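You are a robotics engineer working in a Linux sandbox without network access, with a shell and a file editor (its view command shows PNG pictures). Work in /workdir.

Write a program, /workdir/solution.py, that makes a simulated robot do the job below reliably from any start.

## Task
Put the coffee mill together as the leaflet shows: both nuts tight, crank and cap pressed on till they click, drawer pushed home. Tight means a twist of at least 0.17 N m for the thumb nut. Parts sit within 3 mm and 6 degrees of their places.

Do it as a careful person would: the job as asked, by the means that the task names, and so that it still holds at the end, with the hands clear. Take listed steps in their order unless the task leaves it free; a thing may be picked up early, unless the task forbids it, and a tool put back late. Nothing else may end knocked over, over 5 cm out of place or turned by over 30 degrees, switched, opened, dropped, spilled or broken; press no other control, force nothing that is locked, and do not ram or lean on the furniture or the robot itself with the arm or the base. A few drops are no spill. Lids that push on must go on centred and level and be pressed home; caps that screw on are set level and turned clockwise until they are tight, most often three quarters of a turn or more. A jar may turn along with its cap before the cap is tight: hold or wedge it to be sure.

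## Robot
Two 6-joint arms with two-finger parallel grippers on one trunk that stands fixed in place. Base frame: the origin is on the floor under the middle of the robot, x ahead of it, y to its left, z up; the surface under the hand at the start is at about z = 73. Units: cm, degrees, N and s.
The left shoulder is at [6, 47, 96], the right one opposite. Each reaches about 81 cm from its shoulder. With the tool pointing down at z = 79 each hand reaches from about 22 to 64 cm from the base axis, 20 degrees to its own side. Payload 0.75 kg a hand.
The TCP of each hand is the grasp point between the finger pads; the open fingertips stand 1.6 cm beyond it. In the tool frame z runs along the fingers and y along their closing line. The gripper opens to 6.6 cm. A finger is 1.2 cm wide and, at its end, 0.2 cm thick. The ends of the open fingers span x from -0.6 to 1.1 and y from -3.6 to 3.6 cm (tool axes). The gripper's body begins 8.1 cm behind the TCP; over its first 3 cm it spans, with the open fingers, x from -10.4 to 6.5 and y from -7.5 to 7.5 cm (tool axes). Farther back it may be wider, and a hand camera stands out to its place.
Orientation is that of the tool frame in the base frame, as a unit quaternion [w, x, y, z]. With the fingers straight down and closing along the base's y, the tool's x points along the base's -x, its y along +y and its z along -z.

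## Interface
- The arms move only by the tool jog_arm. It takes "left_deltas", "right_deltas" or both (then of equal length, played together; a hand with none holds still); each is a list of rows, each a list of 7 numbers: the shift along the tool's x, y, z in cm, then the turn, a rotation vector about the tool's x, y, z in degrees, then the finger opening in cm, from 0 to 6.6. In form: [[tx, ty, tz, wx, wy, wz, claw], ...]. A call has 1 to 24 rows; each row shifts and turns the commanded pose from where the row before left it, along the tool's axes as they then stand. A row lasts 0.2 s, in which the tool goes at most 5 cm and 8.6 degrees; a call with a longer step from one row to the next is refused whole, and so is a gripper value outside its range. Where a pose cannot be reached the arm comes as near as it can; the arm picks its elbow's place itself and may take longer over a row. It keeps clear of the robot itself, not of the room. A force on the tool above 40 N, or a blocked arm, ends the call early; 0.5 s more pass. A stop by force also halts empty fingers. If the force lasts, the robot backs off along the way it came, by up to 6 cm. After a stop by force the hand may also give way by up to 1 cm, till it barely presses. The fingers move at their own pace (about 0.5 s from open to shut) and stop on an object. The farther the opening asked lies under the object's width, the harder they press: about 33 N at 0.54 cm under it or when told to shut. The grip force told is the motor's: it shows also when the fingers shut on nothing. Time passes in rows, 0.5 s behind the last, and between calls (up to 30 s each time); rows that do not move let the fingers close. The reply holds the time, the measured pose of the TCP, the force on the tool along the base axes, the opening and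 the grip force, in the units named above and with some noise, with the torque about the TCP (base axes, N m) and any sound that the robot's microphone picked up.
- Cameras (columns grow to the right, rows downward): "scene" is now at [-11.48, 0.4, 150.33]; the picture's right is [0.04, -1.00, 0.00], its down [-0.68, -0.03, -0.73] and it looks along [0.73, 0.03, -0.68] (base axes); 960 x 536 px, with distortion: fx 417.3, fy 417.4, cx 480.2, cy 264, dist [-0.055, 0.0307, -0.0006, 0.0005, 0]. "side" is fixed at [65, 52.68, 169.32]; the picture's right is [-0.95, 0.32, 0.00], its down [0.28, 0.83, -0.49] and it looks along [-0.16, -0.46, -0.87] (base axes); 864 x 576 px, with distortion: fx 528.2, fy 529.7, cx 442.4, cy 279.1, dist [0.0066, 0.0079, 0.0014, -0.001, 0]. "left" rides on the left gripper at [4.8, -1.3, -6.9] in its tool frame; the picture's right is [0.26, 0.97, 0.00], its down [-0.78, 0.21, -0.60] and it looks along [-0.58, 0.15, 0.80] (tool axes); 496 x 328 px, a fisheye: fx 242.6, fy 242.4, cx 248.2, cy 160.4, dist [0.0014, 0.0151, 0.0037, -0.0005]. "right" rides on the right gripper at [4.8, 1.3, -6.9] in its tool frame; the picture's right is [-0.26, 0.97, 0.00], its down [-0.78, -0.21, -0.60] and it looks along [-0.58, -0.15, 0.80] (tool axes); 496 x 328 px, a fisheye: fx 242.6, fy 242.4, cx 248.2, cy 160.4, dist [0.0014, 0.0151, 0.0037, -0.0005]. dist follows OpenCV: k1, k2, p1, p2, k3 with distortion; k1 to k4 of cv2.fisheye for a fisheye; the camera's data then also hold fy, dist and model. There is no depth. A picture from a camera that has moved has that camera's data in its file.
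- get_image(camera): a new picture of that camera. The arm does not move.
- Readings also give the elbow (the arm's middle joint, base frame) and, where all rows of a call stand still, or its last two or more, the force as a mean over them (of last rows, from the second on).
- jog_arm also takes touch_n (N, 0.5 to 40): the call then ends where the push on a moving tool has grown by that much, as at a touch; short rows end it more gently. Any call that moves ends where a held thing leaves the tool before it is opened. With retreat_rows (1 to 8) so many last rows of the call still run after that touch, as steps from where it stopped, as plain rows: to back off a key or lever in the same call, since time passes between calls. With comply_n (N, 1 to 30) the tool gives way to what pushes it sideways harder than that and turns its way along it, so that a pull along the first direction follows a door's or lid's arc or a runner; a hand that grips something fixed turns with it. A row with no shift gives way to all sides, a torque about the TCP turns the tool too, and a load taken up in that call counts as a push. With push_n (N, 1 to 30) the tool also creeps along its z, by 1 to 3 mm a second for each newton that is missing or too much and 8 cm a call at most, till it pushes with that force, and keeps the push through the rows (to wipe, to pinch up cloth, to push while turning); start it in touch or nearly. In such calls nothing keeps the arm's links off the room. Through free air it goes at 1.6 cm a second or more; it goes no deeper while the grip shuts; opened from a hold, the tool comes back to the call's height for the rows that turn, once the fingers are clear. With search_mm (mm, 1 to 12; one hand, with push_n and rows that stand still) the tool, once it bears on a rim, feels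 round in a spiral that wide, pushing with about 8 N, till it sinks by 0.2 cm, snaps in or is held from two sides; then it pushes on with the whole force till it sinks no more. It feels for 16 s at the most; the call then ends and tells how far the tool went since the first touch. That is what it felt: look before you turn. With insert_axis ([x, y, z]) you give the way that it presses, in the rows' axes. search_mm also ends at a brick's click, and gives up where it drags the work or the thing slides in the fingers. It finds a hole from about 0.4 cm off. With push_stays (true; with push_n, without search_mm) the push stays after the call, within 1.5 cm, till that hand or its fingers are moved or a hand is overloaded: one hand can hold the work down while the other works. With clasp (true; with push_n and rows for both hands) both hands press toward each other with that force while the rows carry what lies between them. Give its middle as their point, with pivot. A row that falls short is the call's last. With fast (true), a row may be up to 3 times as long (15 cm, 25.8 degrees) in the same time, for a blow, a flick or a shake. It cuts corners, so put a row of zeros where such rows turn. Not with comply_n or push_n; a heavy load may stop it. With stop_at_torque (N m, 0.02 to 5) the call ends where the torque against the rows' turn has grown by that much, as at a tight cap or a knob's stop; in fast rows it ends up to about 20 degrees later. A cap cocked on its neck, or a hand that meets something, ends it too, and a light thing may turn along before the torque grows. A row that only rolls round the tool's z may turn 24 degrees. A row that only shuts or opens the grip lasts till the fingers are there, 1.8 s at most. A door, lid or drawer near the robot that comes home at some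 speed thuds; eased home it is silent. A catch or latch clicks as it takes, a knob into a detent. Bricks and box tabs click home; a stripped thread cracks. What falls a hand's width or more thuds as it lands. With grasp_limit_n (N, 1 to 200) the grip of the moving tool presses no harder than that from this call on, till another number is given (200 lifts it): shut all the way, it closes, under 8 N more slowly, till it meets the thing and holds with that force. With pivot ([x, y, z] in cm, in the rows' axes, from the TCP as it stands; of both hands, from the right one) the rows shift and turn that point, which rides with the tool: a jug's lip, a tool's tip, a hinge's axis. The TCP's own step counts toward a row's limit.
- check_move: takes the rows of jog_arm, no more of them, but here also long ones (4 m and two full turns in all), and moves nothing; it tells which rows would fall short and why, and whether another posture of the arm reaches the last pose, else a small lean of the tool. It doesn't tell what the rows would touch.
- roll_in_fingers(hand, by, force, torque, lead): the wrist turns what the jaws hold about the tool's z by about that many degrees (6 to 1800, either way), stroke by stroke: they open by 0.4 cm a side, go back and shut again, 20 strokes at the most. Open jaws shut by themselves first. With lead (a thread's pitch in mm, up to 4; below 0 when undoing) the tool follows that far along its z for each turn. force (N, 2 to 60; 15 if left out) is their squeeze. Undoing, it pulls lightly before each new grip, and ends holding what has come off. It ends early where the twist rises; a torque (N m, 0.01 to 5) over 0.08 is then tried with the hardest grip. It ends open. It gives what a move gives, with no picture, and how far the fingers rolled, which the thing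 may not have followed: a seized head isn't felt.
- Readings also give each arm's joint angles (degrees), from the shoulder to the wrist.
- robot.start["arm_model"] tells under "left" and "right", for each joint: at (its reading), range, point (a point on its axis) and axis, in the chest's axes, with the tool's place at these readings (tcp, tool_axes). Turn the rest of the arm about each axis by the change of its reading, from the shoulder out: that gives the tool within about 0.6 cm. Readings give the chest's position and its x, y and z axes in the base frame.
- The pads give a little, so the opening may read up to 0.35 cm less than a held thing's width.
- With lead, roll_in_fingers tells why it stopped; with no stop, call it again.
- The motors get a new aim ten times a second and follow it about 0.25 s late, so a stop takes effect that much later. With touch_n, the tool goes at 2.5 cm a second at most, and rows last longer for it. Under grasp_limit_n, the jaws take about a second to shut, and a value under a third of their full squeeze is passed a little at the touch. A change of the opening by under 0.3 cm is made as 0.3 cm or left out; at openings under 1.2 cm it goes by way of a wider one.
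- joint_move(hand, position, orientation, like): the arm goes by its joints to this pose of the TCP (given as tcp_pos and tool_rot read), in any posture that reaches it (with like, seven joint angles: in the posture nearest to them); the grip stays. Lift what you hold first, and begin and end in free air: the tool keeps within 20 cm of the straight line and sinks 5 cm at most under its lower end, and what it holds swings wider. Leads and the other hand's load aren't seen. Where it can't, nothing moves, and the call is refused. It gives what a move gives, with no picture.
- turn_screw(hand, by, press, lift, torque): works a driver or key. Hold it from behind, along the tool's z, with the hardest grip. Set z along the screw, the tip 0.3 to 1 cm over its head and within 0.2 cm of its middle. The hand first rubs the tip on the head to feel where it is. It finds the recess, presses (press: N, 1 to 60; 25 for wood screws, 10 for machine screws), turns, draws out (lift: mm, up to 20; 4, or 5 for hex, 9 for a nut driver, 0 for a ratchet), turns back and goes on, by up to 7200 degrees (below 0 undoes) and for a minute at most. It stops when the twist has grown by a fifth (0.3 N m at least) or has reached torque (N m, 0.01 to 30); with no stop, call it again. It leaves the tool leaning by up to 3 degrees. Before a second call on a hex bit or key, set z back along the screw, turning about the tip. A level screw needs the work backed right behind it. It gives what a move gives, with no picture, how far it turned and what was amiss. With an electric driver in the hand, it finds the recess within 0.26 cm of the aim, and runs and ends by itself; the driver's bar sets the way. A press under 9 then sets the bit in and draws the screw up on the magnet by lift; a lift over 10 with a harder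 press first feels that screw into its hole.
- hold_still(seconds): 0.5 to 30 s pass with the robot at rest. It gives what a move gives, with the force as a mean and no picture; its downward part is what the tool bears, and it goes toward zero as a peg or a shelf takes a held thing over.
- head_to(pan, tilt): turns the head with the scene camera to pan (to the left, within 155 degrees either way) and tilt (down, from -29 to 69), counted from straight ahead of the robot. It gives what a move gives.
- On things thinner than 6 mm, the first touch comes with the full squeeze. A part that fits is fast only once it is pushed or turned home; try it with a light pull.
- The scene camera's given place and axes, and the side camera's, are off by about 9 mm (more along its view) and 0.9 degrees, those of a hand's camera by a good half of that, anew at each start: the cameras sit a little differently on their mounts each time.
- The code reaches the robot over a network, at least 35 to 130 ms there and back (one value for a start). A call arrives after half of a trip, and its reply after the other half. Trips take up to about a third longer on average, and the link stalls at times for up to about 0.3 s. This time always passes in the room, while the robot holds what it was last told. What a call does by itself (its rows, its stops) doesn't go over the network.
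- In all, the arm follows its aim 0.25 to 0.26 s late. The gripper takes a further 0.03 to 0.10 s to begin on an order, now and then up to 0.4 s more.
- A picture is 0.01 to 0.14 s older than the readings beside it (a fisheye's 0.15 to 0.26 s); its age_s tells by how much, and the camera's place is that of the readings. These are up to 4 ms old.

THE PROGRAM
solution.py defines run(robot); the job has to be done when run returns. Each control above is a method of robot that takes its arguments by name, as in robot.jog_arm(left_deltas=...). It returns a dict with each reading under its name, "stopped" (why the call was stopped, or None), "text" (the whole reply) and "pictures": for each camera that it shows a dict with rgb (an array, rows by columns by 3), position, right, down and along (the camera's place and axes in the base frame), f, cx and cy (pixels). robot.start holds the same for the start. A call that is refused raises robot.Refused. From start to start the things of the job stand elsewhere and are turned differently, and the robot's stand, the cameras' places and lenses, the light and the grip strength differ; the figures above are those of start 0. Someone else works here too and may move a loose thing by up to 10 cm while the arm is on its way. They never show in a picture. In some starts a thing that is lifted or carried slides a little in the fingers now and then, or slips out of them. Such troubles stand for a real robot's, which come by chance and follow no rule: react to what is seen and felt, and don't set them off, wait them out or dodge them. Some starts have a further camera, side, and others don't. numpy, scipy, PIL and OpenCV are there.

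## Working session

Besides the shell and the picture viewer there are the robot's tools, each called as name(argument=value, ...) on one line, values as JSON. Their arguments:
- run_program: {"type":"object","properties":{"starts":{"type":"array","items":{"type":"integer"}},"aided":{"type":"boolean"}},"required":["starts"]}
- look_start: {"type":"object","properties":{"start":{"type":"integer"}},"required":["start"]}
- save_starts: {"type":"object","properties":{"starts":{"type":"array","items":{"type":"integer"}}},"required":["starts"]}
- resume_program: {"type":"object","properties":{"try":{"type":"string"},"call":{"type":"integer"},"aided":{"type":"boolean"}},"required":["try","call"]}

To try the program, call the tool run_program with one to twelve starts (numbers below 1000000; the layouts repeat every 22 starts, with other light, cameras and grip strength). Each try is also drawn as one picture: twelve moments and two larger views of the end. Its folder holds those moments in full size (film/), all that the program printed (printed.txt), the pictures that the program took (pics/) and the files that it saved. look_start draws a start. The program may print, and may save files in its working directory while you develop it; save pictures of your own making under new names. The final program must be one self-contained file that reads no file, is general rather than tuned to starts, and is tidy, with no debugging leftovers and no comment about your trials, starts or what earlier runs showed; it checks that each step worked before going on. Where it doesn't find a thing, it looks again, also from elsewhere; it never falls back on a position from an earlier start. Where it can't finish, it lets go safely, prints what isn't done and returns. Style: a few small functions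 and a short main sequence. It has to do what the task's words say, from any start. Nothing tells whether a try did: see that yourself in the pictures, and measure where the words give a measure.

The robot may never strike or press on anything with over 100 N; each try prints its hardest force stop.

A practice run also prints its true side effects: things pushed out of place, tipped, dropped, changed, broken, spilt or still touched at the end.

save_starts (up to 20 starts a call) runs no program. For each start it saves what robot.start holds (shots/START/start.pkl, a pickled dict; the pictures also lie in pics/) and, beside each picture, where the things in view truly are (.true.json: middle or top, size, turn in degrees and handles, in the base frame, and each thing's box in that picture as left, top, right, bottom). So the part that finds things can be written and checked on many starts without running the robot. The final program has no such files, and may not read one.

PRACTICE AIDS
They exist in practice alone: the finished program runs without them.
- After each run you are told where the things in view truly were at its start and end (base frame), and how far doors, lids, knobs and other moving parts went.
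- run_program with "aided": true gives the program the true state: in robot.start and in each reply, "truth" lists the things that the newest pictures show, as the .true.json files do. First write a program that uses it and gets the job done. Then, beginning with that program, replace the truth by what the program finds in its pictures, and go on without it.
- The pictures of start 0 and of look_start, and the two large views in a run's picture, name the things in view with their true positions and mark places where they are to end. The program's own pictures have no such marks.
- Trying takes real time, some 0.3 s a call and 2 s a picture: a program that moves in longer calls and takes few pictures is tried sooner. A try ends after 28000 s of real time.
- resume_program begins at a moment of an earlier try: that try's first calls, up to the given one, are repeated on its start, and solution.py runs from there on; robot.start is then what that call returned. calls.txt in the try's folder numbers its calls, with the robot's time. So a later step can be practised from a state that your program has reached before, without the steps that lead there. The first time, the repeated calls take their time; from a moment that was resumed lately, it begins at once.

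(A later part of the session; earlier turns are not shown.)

```bash
cd /workdir && cat src/c_vision.py src/d_arm.py
```

```text
# ---------------------------------------------------------------- fitting shapes to pictures


class Body:
    """A pose, perhaps with a shape and riding on a parent. fit may move it by about `slack` (6 spreads)."""

    def __init__(self, shape, pose, slack=None, parent=None):
        self.shape, self.pose, self.parent = shape, pose, parent
        self.loosen(slack)

    def loosen(self, slack):
        self.anchor, self.slack = self.pose, None if slack is None else np.repeat(np.array(slack, float), 6 // len(slack))
        return self

    def chain(self):
        return [self] + (self.parent.chain() if self.parent else [])

    def world(self):
        return self.parent.world() @ self.pose if self.parent else self.pose


def tones(rgb):
    """Brightness, redness and yellowness, on a scale on which light and shade shift only the first."""
    return np.log(rgb + 25) @ np.float32([[0.35, 1.0, 0.5], [0.45, -1.0, 0.5], [0.2, 0, -1.0]])


def camera_pose(picture):
    T = shift(picture["position"])
    T[:3, :3] = Rotation.from_matrix(np.stack([picture[k] for k in ("right", "down", "along")], 1)).as_matrix()
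    return T


class View:
    """A picture, the body of the camera that took it and the bodies that may hide others in it."""

    def __init__(self, picture, camera, screens=()):
        self.picture, self.camera, self.screens = picture, camera, list(screens)
        self.f, self.fisheye = picture["f"], picture["model"] == "fisheye"
        self.rgb = cv2.GaussianBlur(picture["rgb"].astype(np.float32), (0, 0), 0.7)
        self.size = np.array(self.rgb.shape[1::-1])

    def eye(self):
        return place(self.camera.world())

    def project(self, points):
        x, y, z = np.moveaxis(carry(inv(self.camera.world()), points), -1, 0)
        k, p = self.picture["dist"], self.picture
        if self.fisheye:
            r = np.hypot(x, y) + 1e-9
            theta = np.arctan2(r, z)
            scale = theta * np.polyval([*k[3::-1], 1], np.minimum(theta, 1.5) ** 2) / r
            u, v = x * scale, y * scale
        else:
            x, y = x / np.maximum(z, 1), y / np.maximum(z, 1)
            r2 = x * x + y * y
            scale = np.polyval([k[4], k[1], k[0], 1], r2)
            u = x * scale + 2 * k[2] * x * y + k[3] * (r2 + 2 * x * x)
            v = y * scale + 2 * k[3] * x * y + k[2] * (r2 + 2 * y * y)
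        return np.stack([p["f"] * u + p["cx"], p["fy"] * v + p["cy"]], -1)

    def rays(self, pixels):
        p = self.picture
        matrix = np.array([[p["f"], 0, p["cx"]], [0, p["fy"], p["cy"]], [0, 0, 1]])
        undistort = cv2.fisheye.undistortPoints if self.fisheye else cv2.undistortPoints
        flat = undistort(np.reshape(pixels, (-1, 1, 2)).astype(float), matrix, np.array(p["dist"], float))[:, 0]
        return unit(np.c_[flat, np.ones(len(flat))]) @ self.camera.world()[:3, :3].T

    def point_at(self, pixel, height):
        """The point at this height that shows at this pixel."""
        ray = self.rays(pixel)[0]
        return self.eye() + ray * (height - self.eye()[2]) / min(ray[2], -0.05)

    def covers(self, pixels, margin=4):
        inside = ((pixels > margin) & (pixels < self.size - 1 - margin)).all(-1)
        return inside & (norm(pixels - self.size / 2, axis=-1) < 258 - margin) if self.fisheye else inside

    def sample(self, image, pixels):
        rows = pixels.reshape(len(pixels), -1, 2).astype(np.float32)
        found = cv2.remap(image, rows, None, cv2.INTER_LINEAR, borderMode=cv2.BORDER_REPLICATE)
        return found.reshape(pixels.shape[:-1] + image.shape[2:])

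    def unhidden(self, points, bodies):
        rays, clear = points - self.eye(), np.ones(len(points), bool)
        limit = 1 - 0.12 / norm(rays, axis=1)
        for body in bodies:
            T = body.world()
            clear &= body.shape.hits(carry(inv(T), self.eye()), rays @ T[:3, :3]).min(0) > limit
        return clear

    def outline(self, body, spacing=4):
        """The body's edge points that this view should show, with their tangents, in the body's frame."""
        T = body.world()
        eye = carry(inv(T), self.eye())
        points, tangents, ok = body.shape.edges(eye, spacing * max(8, norm(eye - body.shape.middle)) / self.f)
        ok &= self.covers(self.project(carry(T, points)))
        points, tangents = points[ok], tangents[ok]
        ok = self.unhidden(carry(T, points), {body, *self.screens})
        return points[ok], tangents[ok]

    def trace(self, body, points, tangents):
        """Pixels and unit normals of edge points."""
        pixels = self.project(carry(body.world(), points))
        along = unit(self.project(carry(body.world(), points + 0.01 * tangents)) - pixels)
        return pixels, along[:, ::-1] * [1, -1]

    def contrast(self, pixels, normals, reach):
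        """Offsets along the normals in half pixels, and how sharply the tones and the plain values change there."""
        offsets = np.arange(-2 * reach - 2, 2 * reach + 3) / 2
        line = pixels[:, None] + offsets[:, None] * normals[:, None]
        rgb = sum(self.sample(self.rgb, line + s * normals[:, None, ::-1] * [1, -1]) for s in (-1.3, 0, 1.3)) / 3
        return offsets[2:-2], *[norm(c[:, 3:-1] - c[:, 1:-3], axis=2) * self.covers(line[:, 2:-2], 2) for c in (tones(rgb), rgb)]

    def nearest_edges(self, pixels, normals, reach):
        """How far along its normal each pixel's best edge lies, and how clear that edge is (0 to 1)."""
        offsets, change, plain = self.contrast(pixels, normals, reach)
        left, mid, right, change = plain[:, :-2], plain[:, 1:-1], plain[:, 2:], change[:, 1:-1]
        clarity = np.where((mid > left) & (mid >= right), change ** 2 / (change ** 2 + 0.04 ** 2), 0)
        best = (clarity * change ** 0.25 * np.exp(-(offsets[1:-1] / reach) ** 2)).argmax(1)[:, None]
        left, mid, right, clarity = [np.take_along_axis(a, best, 1)[:, 0] for a in (left, mid, right, clarity)]
        return offsets[1 + best[:, 0]] + 0.25 * np.clip((right - left) / (2 * mid - left - right + 1e-6), -1, 1), clarity


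def edge_rows(view, body, points, tangents, free, reach):
    """Derivatives, offsets and clarity of one body's edge points in one view."""
    pixels, normals = view.trace(body, points, tangents)
    offsets, clarity = view.nearest_edges(pixels, normals, reach)
    points = carry(body.world(), points)
    slope = ((view.project(points + 0.01 * np.eye(3)[:, None]) - pixels) * normals).sum(-1).T / 0.01
    rows = np.zeros((len(points), len(free), 6))
    for i, node in enumerate(free):
        sign = (node in body.chain()) - (node in view.camera.chain())
        if sign:
            axes = node.parent.world()[:3, :3] if node.parent else np.eye(3)
            rows[:, i] = sign * np.hstack([slope @ axes, np.radians(np.cross(points - place(node.world()), slope)) @ axes])
    return rows.reshape(len(points), -1), offsets, clarity


def fit(sightings, reaches=(8, 6, 4, 3, 2, 2)):
    """Moves all loose bodies and cameras of the (view, body) pairs until the bodies' edges lie on the pictures' edges.

    Each body gets `support`, the share of its edge `points` that were found; each loose one `spread`, its covariance.
    """
    sightings = list(sightings)
    free = list(dict.fromkeys(n for v, b in sightings for n in b.chain() + v.camera.chain() if n.slack is not None))
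    prior = np.concatenate([n.slack for n in free]) ** -2.0
    marks = {body: [] for _, body in sightings}
    for turn_no, reach in enumerate(reaches):
        if turn_no % 2 == 0:
            outlines = [o for o in [(v, b, *v.outline(b)) for v, b in sightings] if len(o[2])]
        if not outlines:
            break
        found = [edge_rows(*o, free, reach) for o in outlines]
        rows, offsets, clarity = [np.concatenate(column) for column in zip(*found)]
        clarity = clarity * np.concatenate([np.full(len(o[2]), min(1, 120 / len(o[2]))) for o in outlines])
        pull = prior * np.concatenate([difference(n.anchor, n.pose) for n in free])
        step = np.zeros(len(prior))
        for scale in (reach, reach / 2, reach / 4, reach / 4):
            weighted = rows.T * (clarity / (1 + ((offsets - rows @ step) / scale) ** 2) / (0.5 * reach) ** 2)
            information = weighted @ rows + np.diag(prior)
            step = np.linalg.solve(information, weighted @ offsets + pull)
        for i, node in enumerate(free):
            node.pose = nudge(node.pose, step[6 * i:6 * i + 6])
            node.spread = inv(information)[6 * i:6 * i + 6, 6 * i:6 * i + 6]
    for k, outline in enumerate(outlines):
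        rows, offsets, clarity = found[k]
        marks[outline[1]].extend(clarity * np.exp(-(offsets - rows @ step) ** 2))
    for body, mark in marks.items():
        body.points, body.support = len(mark), sum(mark) / (len(mark) + 8)
    return sum(map(sum, marks.values())) / (sum(map(len, marks.values())) + 8)


def slide(view, bodies, reach):
    """The shift in pixels that lays the bodies' outline best on the picture's edges, and the mean clarity there."""
    traces = [view.trace(b, *view.outline(b, 6)) for b in bodies]
    pixels, normals = [np.concatenate(column) for column in zip(*traces)]
    if not len(pixels):
        return np.zeros(2), 0.0
    offsets, change, _ = view.contrast(pixels, normals, int(1.5 * reach) + 1)
    clarity = cv2.GaussianBlur(change ** 2 / (change ** 2 + 0.06 ** 2), (9, 1), 0)
    grid = np.mgrid[-reach:reach + 1, -reach:reach + 1].reshape(2, -1).T
    score = np.take_along_axis(clarity, np.rint(2 * (normals @ grid.T - offsets[0])).astype(int), 1).mean(0)
    best = (score * (1 - 0.1 * (grid ** 2).sum(1) / reach ** 2)).argmax()
    return grid[best], score[best]


# ---------------------------------------------------------------- the arms

UPPER_ARM, FOREARM, WRIST_TO_TOOL, ELBOW_OFFSET = 30.58, 30.0, 19.98, 11.25
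JOINT_RANGE = np.array([[-120, -80, 30, -165, 12, -168], [120, 68.5, 160, 165, 120, 168]])
WIDE_OPEN = 6.6
TOOL = shift([0.41, 0, -0.12])                    # the fingers' own frame in that of the readings


class Trouble(Exception):
    """Something that stops the present step."""


def forward(shoulder, q):
    waist, lift, elbow, twist, pitch, roll = np.moveaxis(q, -1, 0)
    return (shift(shoulder) @ spin(Z, waist) @ spin(Y, lift + ELBOW_OFFSET) @ shift(UPPER_ARM * Z) @ spin(Y, elbow - ELBOW_OFFSET)
            @ shift(FOREARM * Z) @ spin(Z, twist) @ spin(Y, pitch) @ spin(Z, roll) @ shift(WRIST_TO_TOOL * Z))


def inverse(shoulder, T):
    """The joints for a tool pose; out of reach, the elbow comes out straight."""
    wrist = place(T) - WRIST_TO_TOOL * axis_z(T) - shoulder
    span = np.minimum(norm(wrist, axis=-1), UPPER_ARM + FOREARM - 1e-6)
    elbow = np.degrees(np.arccos(np.clip((span ** 2 - UPPER_ARM ** 2 - FOREARM ** 2) / (2 * UPPER_ARM * FOREARM), -1, 1)))
    lift = angle_between(wrist, Z) - np.degrees(np.arcsin(FOREARM * np.sin(np.radians(elbow)) / span))
    M = spin(Y, -lift - elbow) @ spin(Z, -bearing(wrist)) @ T
    return np.stack([bearing(wrist), lift - ELBOW_OFFSET, elbow + ELBOW_OFFSET, bearing(axis_z(M)),
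                     angle_between(axis_z(M), Z), bearing(M[..., 2, :2] * [-1, 1])], -1)


def lag(q):
    """How far the joints' aims must lead them: the mean, and what friction adds in the way that they move."""
    reach = norm(place(forward(np.zeros(3), q))[:2]) / 60
    return np.array([0, 0.41 - 1.56 * reach, -0.5, 0, -0.1, 0]), np.array([0.11, 0.13 + 0.75 * reach, 0.4, 0.17, 0.14, 0.13])


def strain(q):
    """A cost that grows toward the ends of the joints' useful range and is infinite beyond them."""
    margin = np.minimum(q - JOINT_RANGE[0], JOINT_RANGE[1] - q)
    return np.where(margin.min(-1) > 0, np.exp(-np.abs(margin) / [5, 5, 9, 10, 8, 10]).sum(-1), np.inf)


def finger_section(z):
    """The ends in x and in y of a finger's cross-section."""
    back = (FINGERTIP - z) / 5.3
    return (-0.5 - 1.89 * back, 0.48 + 1.05 * back), (0.52 * back, 0.16 + 2.35 * back)


def finger_shape(side, ends):
    return Shape(Hull("", [(x, side * y, z) for z in ends for x, y in itertools.product(*finger_section(z))]))


def hand_balls():
    """Balls that fill the hand: x, y, z, radius, and the share of the finger opening that adds to y."""
    balls = [(x, 1.6, z, 1.15) for x in (-1.9, -0.3, 1.3) for z in (-5.2, -7)]
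    for z in (1.5, 1.15, 0.7, 0.1, -0.7, -1.6, -2.6, -3.7):
        (left, right), (inner, outer) = finger_section(z)
        r = (outer - inner) / 2
        balls += [(x, inner + r, z, r) for x in np.linspace(left + r, right - r, 3)]
    balls = [(x, side * y, z, r, side / 2) for x, y, z, r in balls for side in (1, -1)]
    balls += [(x, y, -9.7, 1.9, 0) for x in (-1.9, 1.1) for y in (-6, -3, 0, 3, 6)]
    balls += [(x, y, z, 1.9, 0) for x in (-6.3, -9.2) for y in (-1.1, 1.1) for z in (-10.1, -12.7)]
    balls += [(x, y, z, r, 0) for x, z, r in ((4.9, -7.5, 1.3), (3.8, -10, 1.7)) for y in (-1.5, 1.5)]
    return np.array(balls + [(-0.4, 0, z, 3.7, 0) for z in (-13, -17, -21)])


BALLS = hand_balls()
FINGERS = {side: (finger_shape(side, (FINGERTIP, -3.7)), Shape(block("", (-2.7, 2.1), (0.55 * side, 2.65 * side), (-8.1, -3.7))))
           for side in (1, -1)}
PALM = Shape(block("", (-3.4, 2.6), (-7.5, 7.5), (-11, -8)), block("", (-10.8, 2.6), (-2.8, 2.8), (-24, -8.5)))


class Arm:
    """One arm. `hand` is where its fingers truly are: the readings, corrected by `bias` and `tool`.

    `claim` lists joints that it is about to pass, so that the other arm keeps out of the way.
    """

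    def __init__(self, robot, side):
        self.robot, self.side = robot, side
        self.shoulder = np.array([6.0, 47 if side == "left" else -47, 96])
        self.bias, self.tool, self.doubt = np.zeros(6), TOOL, (1.2, 3)
        self.claw, self.load, self.claim, self.clicked = WIDE_OPEN, None, [], False
        self.read(robot.start)
        self.sent = forward(self.shoulder, self.q + lag(self.q)[0])
        self.given_mount = inv(self.told) @ camera_pose(robot.start["pictures"][side])
        self.mount = inv(self.tool) @ self.given_mount

    def pose_at(self, q):
        return forward(self.shoulder, q + self.bias) @ self.tool

    def joints_for(self, hand):
        return inverse(self.shoulder, hand @ inv(self.tool)) - self.bias

    def read(self, reply):
        told = shift(reply[self.side + "_tcp_pos"])
        told[:3, :3] = Rotation.from_quat(np.roll(reply[self.side + "_tool_rot"], -1)).as_matrix()
        self.reply, self.gap, self.force = reply, reply[self.side + "_finger_gap"], np.array(reply[self.side + "_ft_force"])
        self.clicked |= any(sound in reply.get("text", "") for sound in ("snap", "click"))
        self.note(told)

    def note(self, told):
        self.told, self.q = told, inverse(self.shoulder, told)
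        self.hand = Body(None, self.pose_at(self.q), self.doubt)
        self.fingers = [Body(FINGERS[side][k], shift(side * self.gap / 2 * Y), parent=self.hand) for k in (0, 1) for side in (1, -1)]
        if self.load:
            self.load.parent = self.hand

    def position(self):
        return place(self.hand.anchor)

    def corrected(self, pose):
        """A pose from the last fit, as the arm's readings will show it."""
        return self.hand.anchor @ inv(self.hand.pose) @ pose

    def balls(self, q, gap):
        """Centres of the balls that fill hand and forearm at these joints, and their radii."""
        hand = self.pose_at(q)
        centres = carry(hand, BALLS[:, :3] + np.multiply.outer(np.multiply.outer(gap, BALLS[:, 4]), Y))
        elbow = self.shoulder + UPPER_ARM * axis_z(spin(Z, q[..., 0]) @ spin(Y, q[..., 1] + ELBOW_OFFSET))
        forearm = np.linspace(elbow, centres[..., -1, :], 5, endpoint=False, axis=-2)
        return np.concatenate([centres, forearm], -2), np.r_[BALLS[:, 3], [3.7] * 5]

    def play(self, poses, **options):
        """Sends the tool's aim through these poses. Returns why it was stopped, if it was."""
        rows = []
        for goal in poses:
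            start, whole = self.sent, difference(goal, self.sent)
            count = int(max(norm(whole[:3]) / 4.8, norm(whole[3:]) / 8.3)) + 1
            for k in range(1, count + 1):
                step = inv(self.sent) @ nudge(start, whole * k / count)
                row = np.r_[place(step), turn_of(step)].round(2)
                self.sent = self.sent @ shift(row[:3]) @ turn(row[3:])
                rows.append([*row.tolist(), float(self.claw)])
        for first in range(0, len(rows), 24):
            self.read(self.robot.jog_arm(**{self.side + "_deltas": rows[first:first + 24]}, **options))
            if self.reply["stopped"] or "push_n" in options:
                self.sent = self.told
            if self.reply["stopped"]:
                break
        return self.reply["stopped"]

    def lead(self):
        return inverse(self.shoulder, self.sent) - self.q

    def grip(self, claw, **options):
        self.claw = min(claw, WIDE_OPEN)
        return self.play([self.sent] * 2, **options)

    def relax(self):
        """Takes back any push, so that the arm just bears itself where it is."""
        self.play([forward(self.shoulder, self.q + lag(self.q)[0])] * 2)

    def push(self, direction, force, rows=5, **options):
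        """Presses along direction, from where the hand is."""
        return self.play([self.sent] * rows, push_n=force, insert_axis=(direction @ self.sent[:3, :3]).tolist(), **options)

    def follow(self, path, pace=3.5, claw=None, **options):
        """Sets the claw, then moves by these joints at `pace` cm a row, leading each by its sag and play.

        Only options may stop it.
        """
        poses, q, lead = [], self.q, self.lead()
        if claw is not None:
            self.claw, poses = claw, [self.sent]
        for goal in path:
            moves, (sag, play) = np.tanh((goal - q) / 0.3), lag(goal)
            before, lead = lead, sag + play * moves + np.clip(lead - sag, -play, play) * (1 - np.abs(moves))
            count = int(norm((goal - q) * [1.1, 1.1, 0.8, 0.45, 0.45, 0.45]) / pace) + 1
            steps = np.linspace(q, goal, count + 1)[int(np.abs(lead - before).max() < 0.2):]
            poses += list(forward(self.shoulder, steps + lead))
            q = goal
        stopped = self.play(poses + poses[-1:], **options)
        if stopped and not options:
            raise Trouble(f"the {self.side} arm was stopped: {stopped}")
        if not options:
            self.sent = forward(self.shoulder, self.q + 0.8 * self.lead() + 0.2 * lead)
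        return stopped

    def move_straight(self, goal, pace=1.5):
        whole = difference(goal, self.hand.anchor)
        count = int(max(norm(whole[:3]) / 2.5, norm(whole[3:]) / 8)) + 1
        self.follow(self.joints_for(nudge(self.hand.anchor, np.outer(np.arange(1, count + 1) / count, whole))), pace)

    def withdraw(self, step):
        self.move_straight(shift(step) @ self.hand.anchor)

    def twitch(self, step, tip, way):
        """Makes a small step of the tip, as far as it can with joints that need not first cross their play."""
        weight = np.diag([1, 1, 1, 0.1, 0.1, 0.1])
        weight[:3, :3] -= 0.5 * np.outer(way, way)
        slope = weight @ difference(self.pose_at(self.q + np.eye(6)) @ tip, self.hand.anchor @ tip).T
        lead, moves, (sag, play) = self.lead(), np.linalg.solve(slope, weight @ step), lag(self.q)
        ahead = np.clip(play - np.sign(moves) * (lead - sag), 0, 2 * play)
        free = np.abs(moves) > [0, 0.2 * ahead[1] * (moves[1] < 0), 0.15 + 0.2 * ahead[2], 0, 0, 0]
        moves[~free], moves[free] = 0, np.linalg.lstsq(slope[:, free], weight @ step, rcond=0.01)[0]
        lead += moves + 0.7 * np.tanh(moves / 0.1) * np.clip(play - np.sign(moves) * (lead - sag), 0, 2 * play)
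        return self.play([forward(self.shoulder, self.q + lead)])

    def ease(self, goal, tip=np.eye(4), way=Z, tolerance=0.1, pace=0.3, give=0.7):
        """Brings the tip, a frame on the hand, to goal against `way`, steering by the readings in short steps.

        Returns False where it is held up so that its aim gets `give` cm ahead of it.
        """
        ahead, error = 0.0, difference(goal, self.hand.anchor @ tip)
        for _ in range(12 + int(2 * norm(error[:3]) / pace)):
            left = -error[:3] @ way
            aside = error[:3] + left * way
            if left < 0.08 and (norm(aside) < tolerance or left < -0.12):
                break
            advance = np.clip(0.6 * left, 0.08, pace) if left > 0.08 + 1.5 * max(0, norm(aside) - tolerance) else 0
            stopped = self.twitch(np.r_[0.7 * aside - advance * way, 0.5 * error[3:]], tip, way)
            error = difference(goal, self.hand.anchor @ tip)
            ahead = max(0.0, ahead + advance - max(0.0, left + error[:3] @ way))
            if stopped or ahead > give:
                return False
        return True

    def press(self, tip, way, limit):
        """Presses the tip against `way`, harder step by step, and keeps it from straying, until something clicks."""
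        goal = self.hand.anchor @ tip
        for _ in range(30):
            error = difference(goal, self.hand.anchor @ tip)
            stopped = self.twitch(np.r_[error[:3] - (error[:3] @ way + 0.35) * way, error[3:]], tip, way)
            if self.clicked or stopped or self.force @ way > limit:
                break
        self.relax()
```

```bash
cd /workdir && cat src/e_plan.py src/f_calib.py
```

```text
# ---------------------------------------------------------------- the bench: what stands where, and how to get round it

ROOM = Shape(block("", (-30, 19.5), (-62, 62), (0, 84)),          # the robot's own stand
             block("", (0, 120), (-90, -60), (0, 200)),           # the wall on the right
             block("", (56, 120), (-90, 90), (124, 200)))         # the cupboard overhead
SURROUNDS = Shape(block("table", (-60, 60), (-90, 90), (-20, TABLE)),  # in the board's frame: the table and the leaflet
                  Hull("", [(x, y, z) for y in (-8, 52) for x, z in ((14, TABLE), (24, 26), (40, 26), (40, TABLE))]))
GRADE = np.r_[np.clip(0.15 + 0.1 * (FINGERTIP - BALLS[:, 2]), 0, 1.3), [1.5] * 5]    # room wanted round each ball


class Part(Body):
    """A part of the mill, with its `goal` in the box's frame; once it is built in, it has a `seat` and rides on the box."""

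    def __init__(self, kind, pose, goal=None):
        super().__init__(kind.shape, pose)
        self.kind, self.goal, self.seat, self.views, self.tried = kind, goal, None, [], []

    def centre(self):
        return carry(self.world(), self.shape.middle)


def distances(points, bodies, limit=7.0):
    """How far each point is from the nearest body, up to limit."""
    flat = points.reshape(-1, 3)
    found = np.full(len(flat), limit)
    for body in bodies:
        for solid in body.shape.solids:
            T = body.world() @ solid.at
            corners = carry(T, solid.corners)
            low, high = corners.min(0) - limit, corners.max(0) + limit
            near = np.flatnonzero((flat[:, 1] > low[1]) & (flat[:, 1] < high[1]) & (flat[:, 2] < high[2]))
            near = near[(flat[near, 0] > low[0]) & (flat[near, 0] < high[0])]
            if len(near):
                found[near] = np.minimum(found[near], solid.distance(carry(inv(T), flat[near])))
    return found.reshape(points.shape[:-1])


class Bench:
    def __init__(self, robot):
        self.robot, self.random = robot, np.random.default_rng(0)
        self.parts = [Part(kind, np.eye(4), kind.seats[i]) for kind, i in STEPS]
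        self.arms = [Arm(robot, side) for side in ("left", "right")]
        self.board = Body(BOARD, shift([55, 0, 74.5]))
        self.mill = Body(BOX, np.eye(4), parent=self.board)
        self.furniture = [Body(ROOM, np.eye(4)), Body(SURROUNDS, np.eye(4), parent=self.board)]

    def other(self, arm):
        return self.arms[1 - self.arms.index(arm)]

    def things(self, but=None):
        return [self.mill, self.board] + [part for part in self.parts if part is not but]

    def seated(self):
        return [part for part in self.parts if part.seat is not None]

    def loose(self):
        return [part for part in self.parts if part.seat is None]

    @contextlib.contextmanager
    def keeping_high(self):
        """Keeps the hands above anything that may lie about unseen."""
        self.furniture.append(Body(Shape(block("", (-24, 18), (-48, 48), (TABLE, 11))), np.eye(4), parent=self.board))
        try:
            yield
        finally:
            self.furniture.pop()

    def snap(self, arm):
        """A view from the arm's camera."""
        picture = self.robot.get_image(camera=arm.side)["pictures"][arm.side]
        arm.note(camera_pose(picture) @ inv(arm.given_mount))
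        other = self.other(arm)
        screens = self.things() + arm.fingers + other.fingers + [Body(PALM, other.hand.pose)]
        return View(picture, Body(None, arm.mount, parent=arm.hand), screens)

    def apart(self, arm, points):
        """How far points are from the other arm, where it is and where it is about to go."""
        other = self.other(arm)
        balls = [other.balls(q, other.gap + 1) for q in (other.q, *other.claim)]
        return np.min([(cdist(points.reshape(-1, 3), centres) - radii).min(1) for centres, radii in balls], 0).reshape(points.shape[:-1])

    def room(self, arm, q):
        """The least free room round the arm and its load at each of these joints."""
        centres, radii = arm.balls(q, arm.gap)
        if arm.load:
            skin = carry(arm.load.pose, arm.load.shape.edges(99 * Z + X, 2.0)[0])
            centres, radii = np.concatenate([centres, carry(arm.pose_at(q), skin)], -2), np.r_[radii, np.zeros(len(skin))]
        free = np.minimum(distances(centres, self.things(but=arm.load) + self.furniture), self.apart(arm, centres) - 1.5)
        return (free - radii).min(-1)

    def travel(self, arm, goal):
        """Takes the arm to these joints by the safest of several ways: straight, over the top, or first aside."""
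        def raised(q, height):
            lifts = q + np.outer(np.arange(40), [0, -1.5, 0.6, 0, 0, 0])
            return lifts[np.argmax(place(arm.pose_at(lifts))[:, 2] > height)]

        def risk(path):
            legs = [(a, b, np.abs(b - a) @ [1, 1, 1, 0.3, 0.3, 0.2]) for a, b in zip([arm.q] + path, path)]
            q = np.concatenate([np.linspace(a, b, int(length / 2.5) + 2)[1:] for a, b, length in legs])
            room = self.room(arm, q)
            return np.exp(-room / 0.6).sum() + 0.003 * len(q), room.min()

        least = min(0, self.room(arm, arm.q[None])[0] - 0.1)
        direct = [[goal]] + [[raised(arm.q, height), raised(goal, height), goal] for height in range(84, 113, 7)]
        asides = arm.joints_for(shift(self.random.normal(0, 6, (40, 3))) @ arm.hand.anchor)
        detours = ([q, raised(q, 98), raised(goal, 98), goal] for q in asides if strain(q) < np.inf)
        for paths in (direct, detours):
            (_, room), path = min(((risk(path), path) for path in paths), key=lambda option: option[0], default=((0, -9), []))
            if room >= least:
                break
        else:
            raise Trouble(f"no free way for the {arm.side} arm")
        for q in path:
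            if np.abs(q - arm.q).max() > 0.5 and not (q is not goal and np.array_equal(q, goal)):
                arm.follow([q], 3.0 if arm.load else 4.0)

    def park(self, arm):
        q = arm.joints_for(shift([33, 0.85 * arm.shoulder[1], 104]) @ aim(0, 0))
        if np.abs(q - arm.q).max() > 3:
            self.travel(arm, q)

    def viewpoint(self, arm, target, azimuth, elevation, distance):
        """Joints from which the arm's camera sees target from about that direction and distance, or None."""
        count, draw = 5000, self.random.uniform
        turns = aim(bearing(target - arm.shoulder) + draw(-90, 90, count), draw(0, 65, count), draw(-170, 170, count))
        rays = turns[:, :3, :3] @ arm.mount[:3, :3] @ unit(np.array([0, -0.17, 1]))
        spans = distance + self.random.exponential(3, count)
        eyes = target - spans[:, None] * rays
        q = arm.joints_for(shift(eyes) @ turns @ shift(-place(arm.mount)))
        cost = angle_between(rays, axis_z(aim(azimuth, 90 - elevation))) + 2.5 * spans + 10 * strain(q) + 0.02 * np.abs(q - arm.q).sum(1)
        best = [i for i in np.argsort(cost)[:1500] if cost[i] < np.inf]
        screens = [b for b in self.things() if b.shape.distance(carry(inv(b.world()), target[None]))[0] > 0.6]
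        for first in range(0, len(best), 25):
            some = best[first:first + 25]
            sight = distances(np.linspace(eyes[some], target, 24)[:-2], screens).min(0)
            free = np.flatnonzero((self.room(arm, q[some]) > 1.8) & (sight > 0.2))
            if len(free):
                return q[some[free[0]]]
        return None

    def look(self, arm, target, azimuth, elevation, distance):
        """A list with the view of target from about there, or with none where the arm cannot get there."""
        q = self.viewpoint(arm, target, azimuth, elevation, distance)
        if q is None:
            return []
        self.travel(arm, q)
        return [self.snap(arm)]

    def look_from_side(self, arm, point, azimuth, elevation, distance):
        """Like look, with a point of the board's frame and an azimuth that are mirrored for the right arm."""
        side = np.sign(arm.shoulder[1])
        return self.look(arm, carry(self.board.pose, np.multiply(point, [1, side, 1])), -side * azimuth, elevation, distance)

    def hand_costs(self, arm, hands, gaps, shifts, bodies, least=0.0):
        """What it costs to bring the hand, open by gaps, to each of these poses from each of the shifts away."""
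        tilt = angle_between(axis_z(hands), -Z)
        cost = np.where(tilt < 82, 0.15 * np.maximum(tilt - 62, 0), np.inf)
        gaps, tight = np.broadcast_to(gaps, cost.shape), np.full(len(cost), np.inf)
        for away in shifts:
            live = np.flatnonzero(cost < np.inf)
            q = arm.joints_for(shift(away) @ hands[live]) if len(live) else np.zeros((0, 6))
            cost[live] += strain(q) / len(shifts)
            live, q = live[cost[live] < np.inf], q[cost[live] < np.inf]
            if not len(live):
                break
            centres, radii = arm.balls(q, gaps[live])
            tight[live] = np.minimum(tight[live], ((distances(centres, bodies, 5.5) - radii) / GRADE).min(1))
            cost[tight < least] = np.inf
        return cost + 3 * np.exp(-1.5 * np.maximum(tight, -1)) + 15 * np.maximum(0.3 - tight, 0)

    def grasp_costs(self, arm, part, pose, shifts, allowed=True, shunned=()):
        """For each grasp of the part at pose: its lowest cost over the part's turns, and that hand pose.

        A grasp costs more if it would not do with the part tipped a little in the fingers, or is like a shunned one.
        """
        kind = part.kind
        hands, allowed = pose @ kind.turns[:, None] @ kind.grasps, np.broadcast_to(allowed, len(kind.grasps))
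        cost = np.full(hands.shape[:2], np.inf)
        cost[:, allowed] = self.hand_costs(
            arm, hands[:, allowed].reshape(-1, 4, 4), np.tile(opening(kind.widths[allowed]), len(hands)), shifts,
            self.things(but=part) + self.furniture + [Body(kind.shape, pose)]).reshape(len(hands), -1)
        for hand in shunned:
            cost += 1.5 * (norm(difference(hand, hands) * [9, 9, 9, 1, 1, 1], axis=-1) < 30)
        best = cost.min(0).reshape(-1, len(LEANS))
        tipped = np.clip(np.max([np.roll(best, steps, 1) for steps in (-2, 2)], 0), best, best + 5)
        return (0.65 * best + 0.35 * tipped).ravel() + 0.15 / kind.depths, hands[cost.argmin(0), np.arange(len(kind.grasps))]

    def free_spot(self, part):
        """The roomiest place on the table that both hands reach."""
        spots = np.array([(x, y, place(self.board.pose)[2] + TABLE) for x in (30, 31.5, 33) for y in np.arange(-14, 15, 2)])
        room = distances(spots + 2 * Z, [p for p in self.parts if p is not part], 13.0)
        return spots[np.argmax(room - 0.12 * np.abs(spots[:, 1]) - 0.2 * np.abs(spots[:, 0] - 31))]

    def stopovers(self, part, rests):
        """Poses in which the part, lying in one of these ways, may be set down to be taken anew."""
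        kind, spot = part.kind, self.free_spot(part)
        return [resting(kind, spin(Z, yaw) @ rest, spot) for rest in rests
                for yaw in range(0, 1 if len(kind.turns) > 2 and abs(rest[2, 2]) > 0.9 else 360, 30)]

    def plan(self, part, seat):
        """The first move of the cheapest chain that takes the part to its seat: arm, grasp, hand pose, next pose."""
        kind, lifts = part.kind, np.outer([0, 1.2, 4], Z)
        taken = [self.grasp_costs(arm, part, part.world(), lifts, shunned=part.tried) for arm in self.arms]
        nodes = [np.array([cost for cost, _ in taken]),
                 np.array([self.grasp_costs(arm, part, seat, seating_shifts(kind), kind.seating)[0] for arm in self.arms])]
        poses = [part.world(), seat]
        if (nodes[0] + nodes[1]).min() > STOPOVER_COST + 1.5:
            poses += self.stopovers(part, [rest for rest in kind.rests if rest[2, 2] > max(-0.5, axis_z(part.world())[2] - 0.6)])
            nodes += [np.array([self.grasp_costs(arm, part, pose, lifts[::2])[0] for arm in self.arms]) for pose in poses[2:]]
        moves = np.array([[(a + b).min() + STOPOVER_COST for b in nodes] for a in nodes])
        total = moves[0] + shortest_path(moves, directed=False, indices=1)
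        step = 1 + np.argmin(total[1:])
        if total[step] == np.inf:
            raise Trouble(f"no way to take the {kind.name}")
        side, grasp = np.unravel_index(np.argmin(nodes[0] + nodes[step]), nodes[0].shape)
        return self.arms[side], grasp, taken[side][1][grasp], poses[step]


STOPOVER_COST = 1.5


def opening(width):
    return np.minimum(width + 1.4, WIDE_OPEN)


def seating_shifts(kind):
    top = kind.gates[0] + 2
    return np.outer(np.linspace(0, top, int(top / 2.5) + 2), kind.way)


def resting(kind, turned, spot):
    """The pose of a part that is turned so and lies with its middle over spot."""
    corners = carry(turned, kind.shape.corners)
    return shift(spot - np.r_[carry(turned, kind.shape.middle)[:2], corners[:, 2].min()]) @ turned


# ---------------------------------------------------------------- finding the mill and calibrating against it


def best_fit(sightings, body, poses, reaches):
    """Fits from each of these poses of body and keeps the best; returns its support."""
    results = []
    for body.pose in poses:
        results.append((fit(sightings, reaches), body.pose))
    body.pose = max(results, key=lambda result: result[0])[1]
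    return fit(sightings, (3, 2, 2))


def register(view, mover, bodies, reach):
    """Corrects mover, which is or carries the view's camera, so that the bodies fit the picture."""
    start, eye, guesses = mover.pose, inv(mover.world()) @ view.camera.world(), []
    for roll in np.linspace(-1, 1, 5) * reach / 7:
        mover.pose = start @ eye @ spin(Z, roll) @ inv(eye)
        (right, down), score = slide(view, bodies, reach)
        guesses.append((score, mover.pose @ eye @ turn(np.degrees([down, -right, 0]) / view.f) @ inv(eye)))
    guesses.sort(key=lambda guess: -guess[0])
    return best_fit([(view, body) for body in bodies], mover, [pose for _, pose in guesses[:3]], (10, 8, 6, 6, 4, 4))


def recentre(view, body, reach):
    """Shifts a body across the line of sight to where the picture shows it, at most `reach` pixels away."""
    pixels, _ = slide(view, [body], reach)
    middle = carry(body.world(), body.shape.middle)
    slope = (view.project(middle + 0.1 * np.eye(3)) - view.project(middle)).T / 0.1
    return shift(np.linalg.pinv(slope) @ pixels) @ body.pose


def scene_view(bench, pan=0, tilt=48):
    bench.robot.head_to(pan=pan, tilt=tilt)
    picture = bench.robot.get_image(camera="scene")["pictures"]["scene"]
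    return View(picture, Body(None, camera_pose(picture), (0.9, 0.9)), [bench.mill, bench.board])


def find_board(bench):
    """Finds the board, with the box on it, in the head camera's picture."""
    for pan, tilt in ((0, 48), (12, 40), (-12, 55)):
        view, board, guesses = scene_view(bench, pan, tilt), bench.board, []
        height = place(board.pose)[2]
        for x, y in itertools.product((48, 56, 64), range(-24, 25, 8)):
            board.pose = shift([x, y, height])
            pixels, score = slide(view, [bench.mill, board], 22)
            guesses.append((score, shift(view.point_at(view.project(place(board.pose)) + pixels, height))))
        guesses.sort(key=lambda guess: -guess[0])
        view.camera.loosen(None)
        board.loosen((30, 30, 1, 0.5, 0.5, 4))
        support = best_fit([(view, bench.mill), (view, board)], board, [pose for _, pose in guesses[:4]], (8, 6, 4, 3))
        board.pose = shift([*view.point_at(view.project(place(board.pose)), height)]) @ spin(Z, bearing(board.pose[:, 0]))
        board.loosen(None)
        if support > 0.35:
            return
    raise Trouble("the mill's box was not found")


def calibrate_camera(bench, arm):
    """Finds where the hand's camera sits from how it sees the fingers."""
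    camera, sightings = Body(None, arm.mount, (0.7, 0.4)), []
    for claw in (2.0, 5.5):
        arm.grip(claw)
        picture = bench.snap(arm).picture
        fingers = [Body(finger.shape, finger.pose) for finger in arm.fingers]
        view = View(picture, camera, fingers)
        sightings += [(view, finger) for finger in fingers[:2]]
    starts = shift(list(itertools.product((-0.7, 0, 0.7), repeat=3))) @ arm.mount
    best_fit(sightings, camera, starts, (18, 14, 10, 6, 4, 3))
    arm.mount = camera.pose


def adjust_arms(bench, sights, board):
    """Finds the joint offsets, tool offsets and place of the board that explain the sights best."""
    spreads = np.r_[([1.5] * 6 + [0.3] * 3 + [1.2] * 3) * 2, 2, 2, 0.4, 0.05, 0.05, 1.5]

    def residuals(x):
        step = x * spreads
        for arm, own in zip(bench.arms, step[:24].reshape(2, 12)):
            arm.bias, arm.tool = own[:6], nudge(TOOL, own[6:])
        bench.board.pose = nudge(board, step[24:])
        misses = [weight @ difference(bench.board.pose @ seen, arm.pose_at(q)) for arm, q, seen, weight in sights]
        return np.concatenate([x] + [miss / (1 + miss @ miss / 12) ** 0.25 for miss in misses])

    residuals(least_squares(residuals, np.zeros(len(spreads)), ftol=1e-3).x)
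    for arm in bench.arms:
        arm.note(arm.told)


def calibrate_arms(bench):
    """Each hand looks at the mill from several sides; the joints' readings are then corrected to agree with that."""
    board, sights = bench.board.pose, []
    for arm in bench.arms:
        known = 0
        for viewpoint in CALIBRATION_VIEWS:
            views = bench.look_from_side(arm, *viewpoint)
            if views and register(views[0], arm.hand, [bench.mill, bench.board], 45 if known < 2 else 20) > 0.4:
                weight = np.linalg.cholesky(inv(arm.hand.spread + np.diag(np.repeat([0.05, 0.15], 3) ** 2))).T
                sights.append((arm, arm.q, inv(bench.board.pose) @ arm.hand.pose, weight))
                adjust_arms(bench, sights, board)
                known += 1
        if known < 4:
            raise Trouble(f"the {arm.side} camera did not make out the mill")
        arm.doubt = (0.12, 0.3)
        bench.park(arm)


def get_ready(bench):
    """Finds the mill and calibrates both cameras and both arms."""
    for arm in bench.arms:
        bench.park(arm)
    find_board(bench)
    for arm in bench.arms:
        calibrate_camera(bench, arm)
    with bench.keeping_high():
        calibrate_arms(bench)


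CALIBRATION_VIEWS = [((-2, 0, 5), 30, 45, 28), ((-3, 0, 7), 45, 65, 18), ((-3, 0, 7), 10, 35, 20), ((0, 0, 7), 75, 40, 18),
                     ((-3, 0, 7), 45, 25, 18), ((-6, 0, 3), 0, 55, 26), ((0, 14, 2), 60, 55, 30), ((-3, 22, 0), 20, 60, 32)]
```

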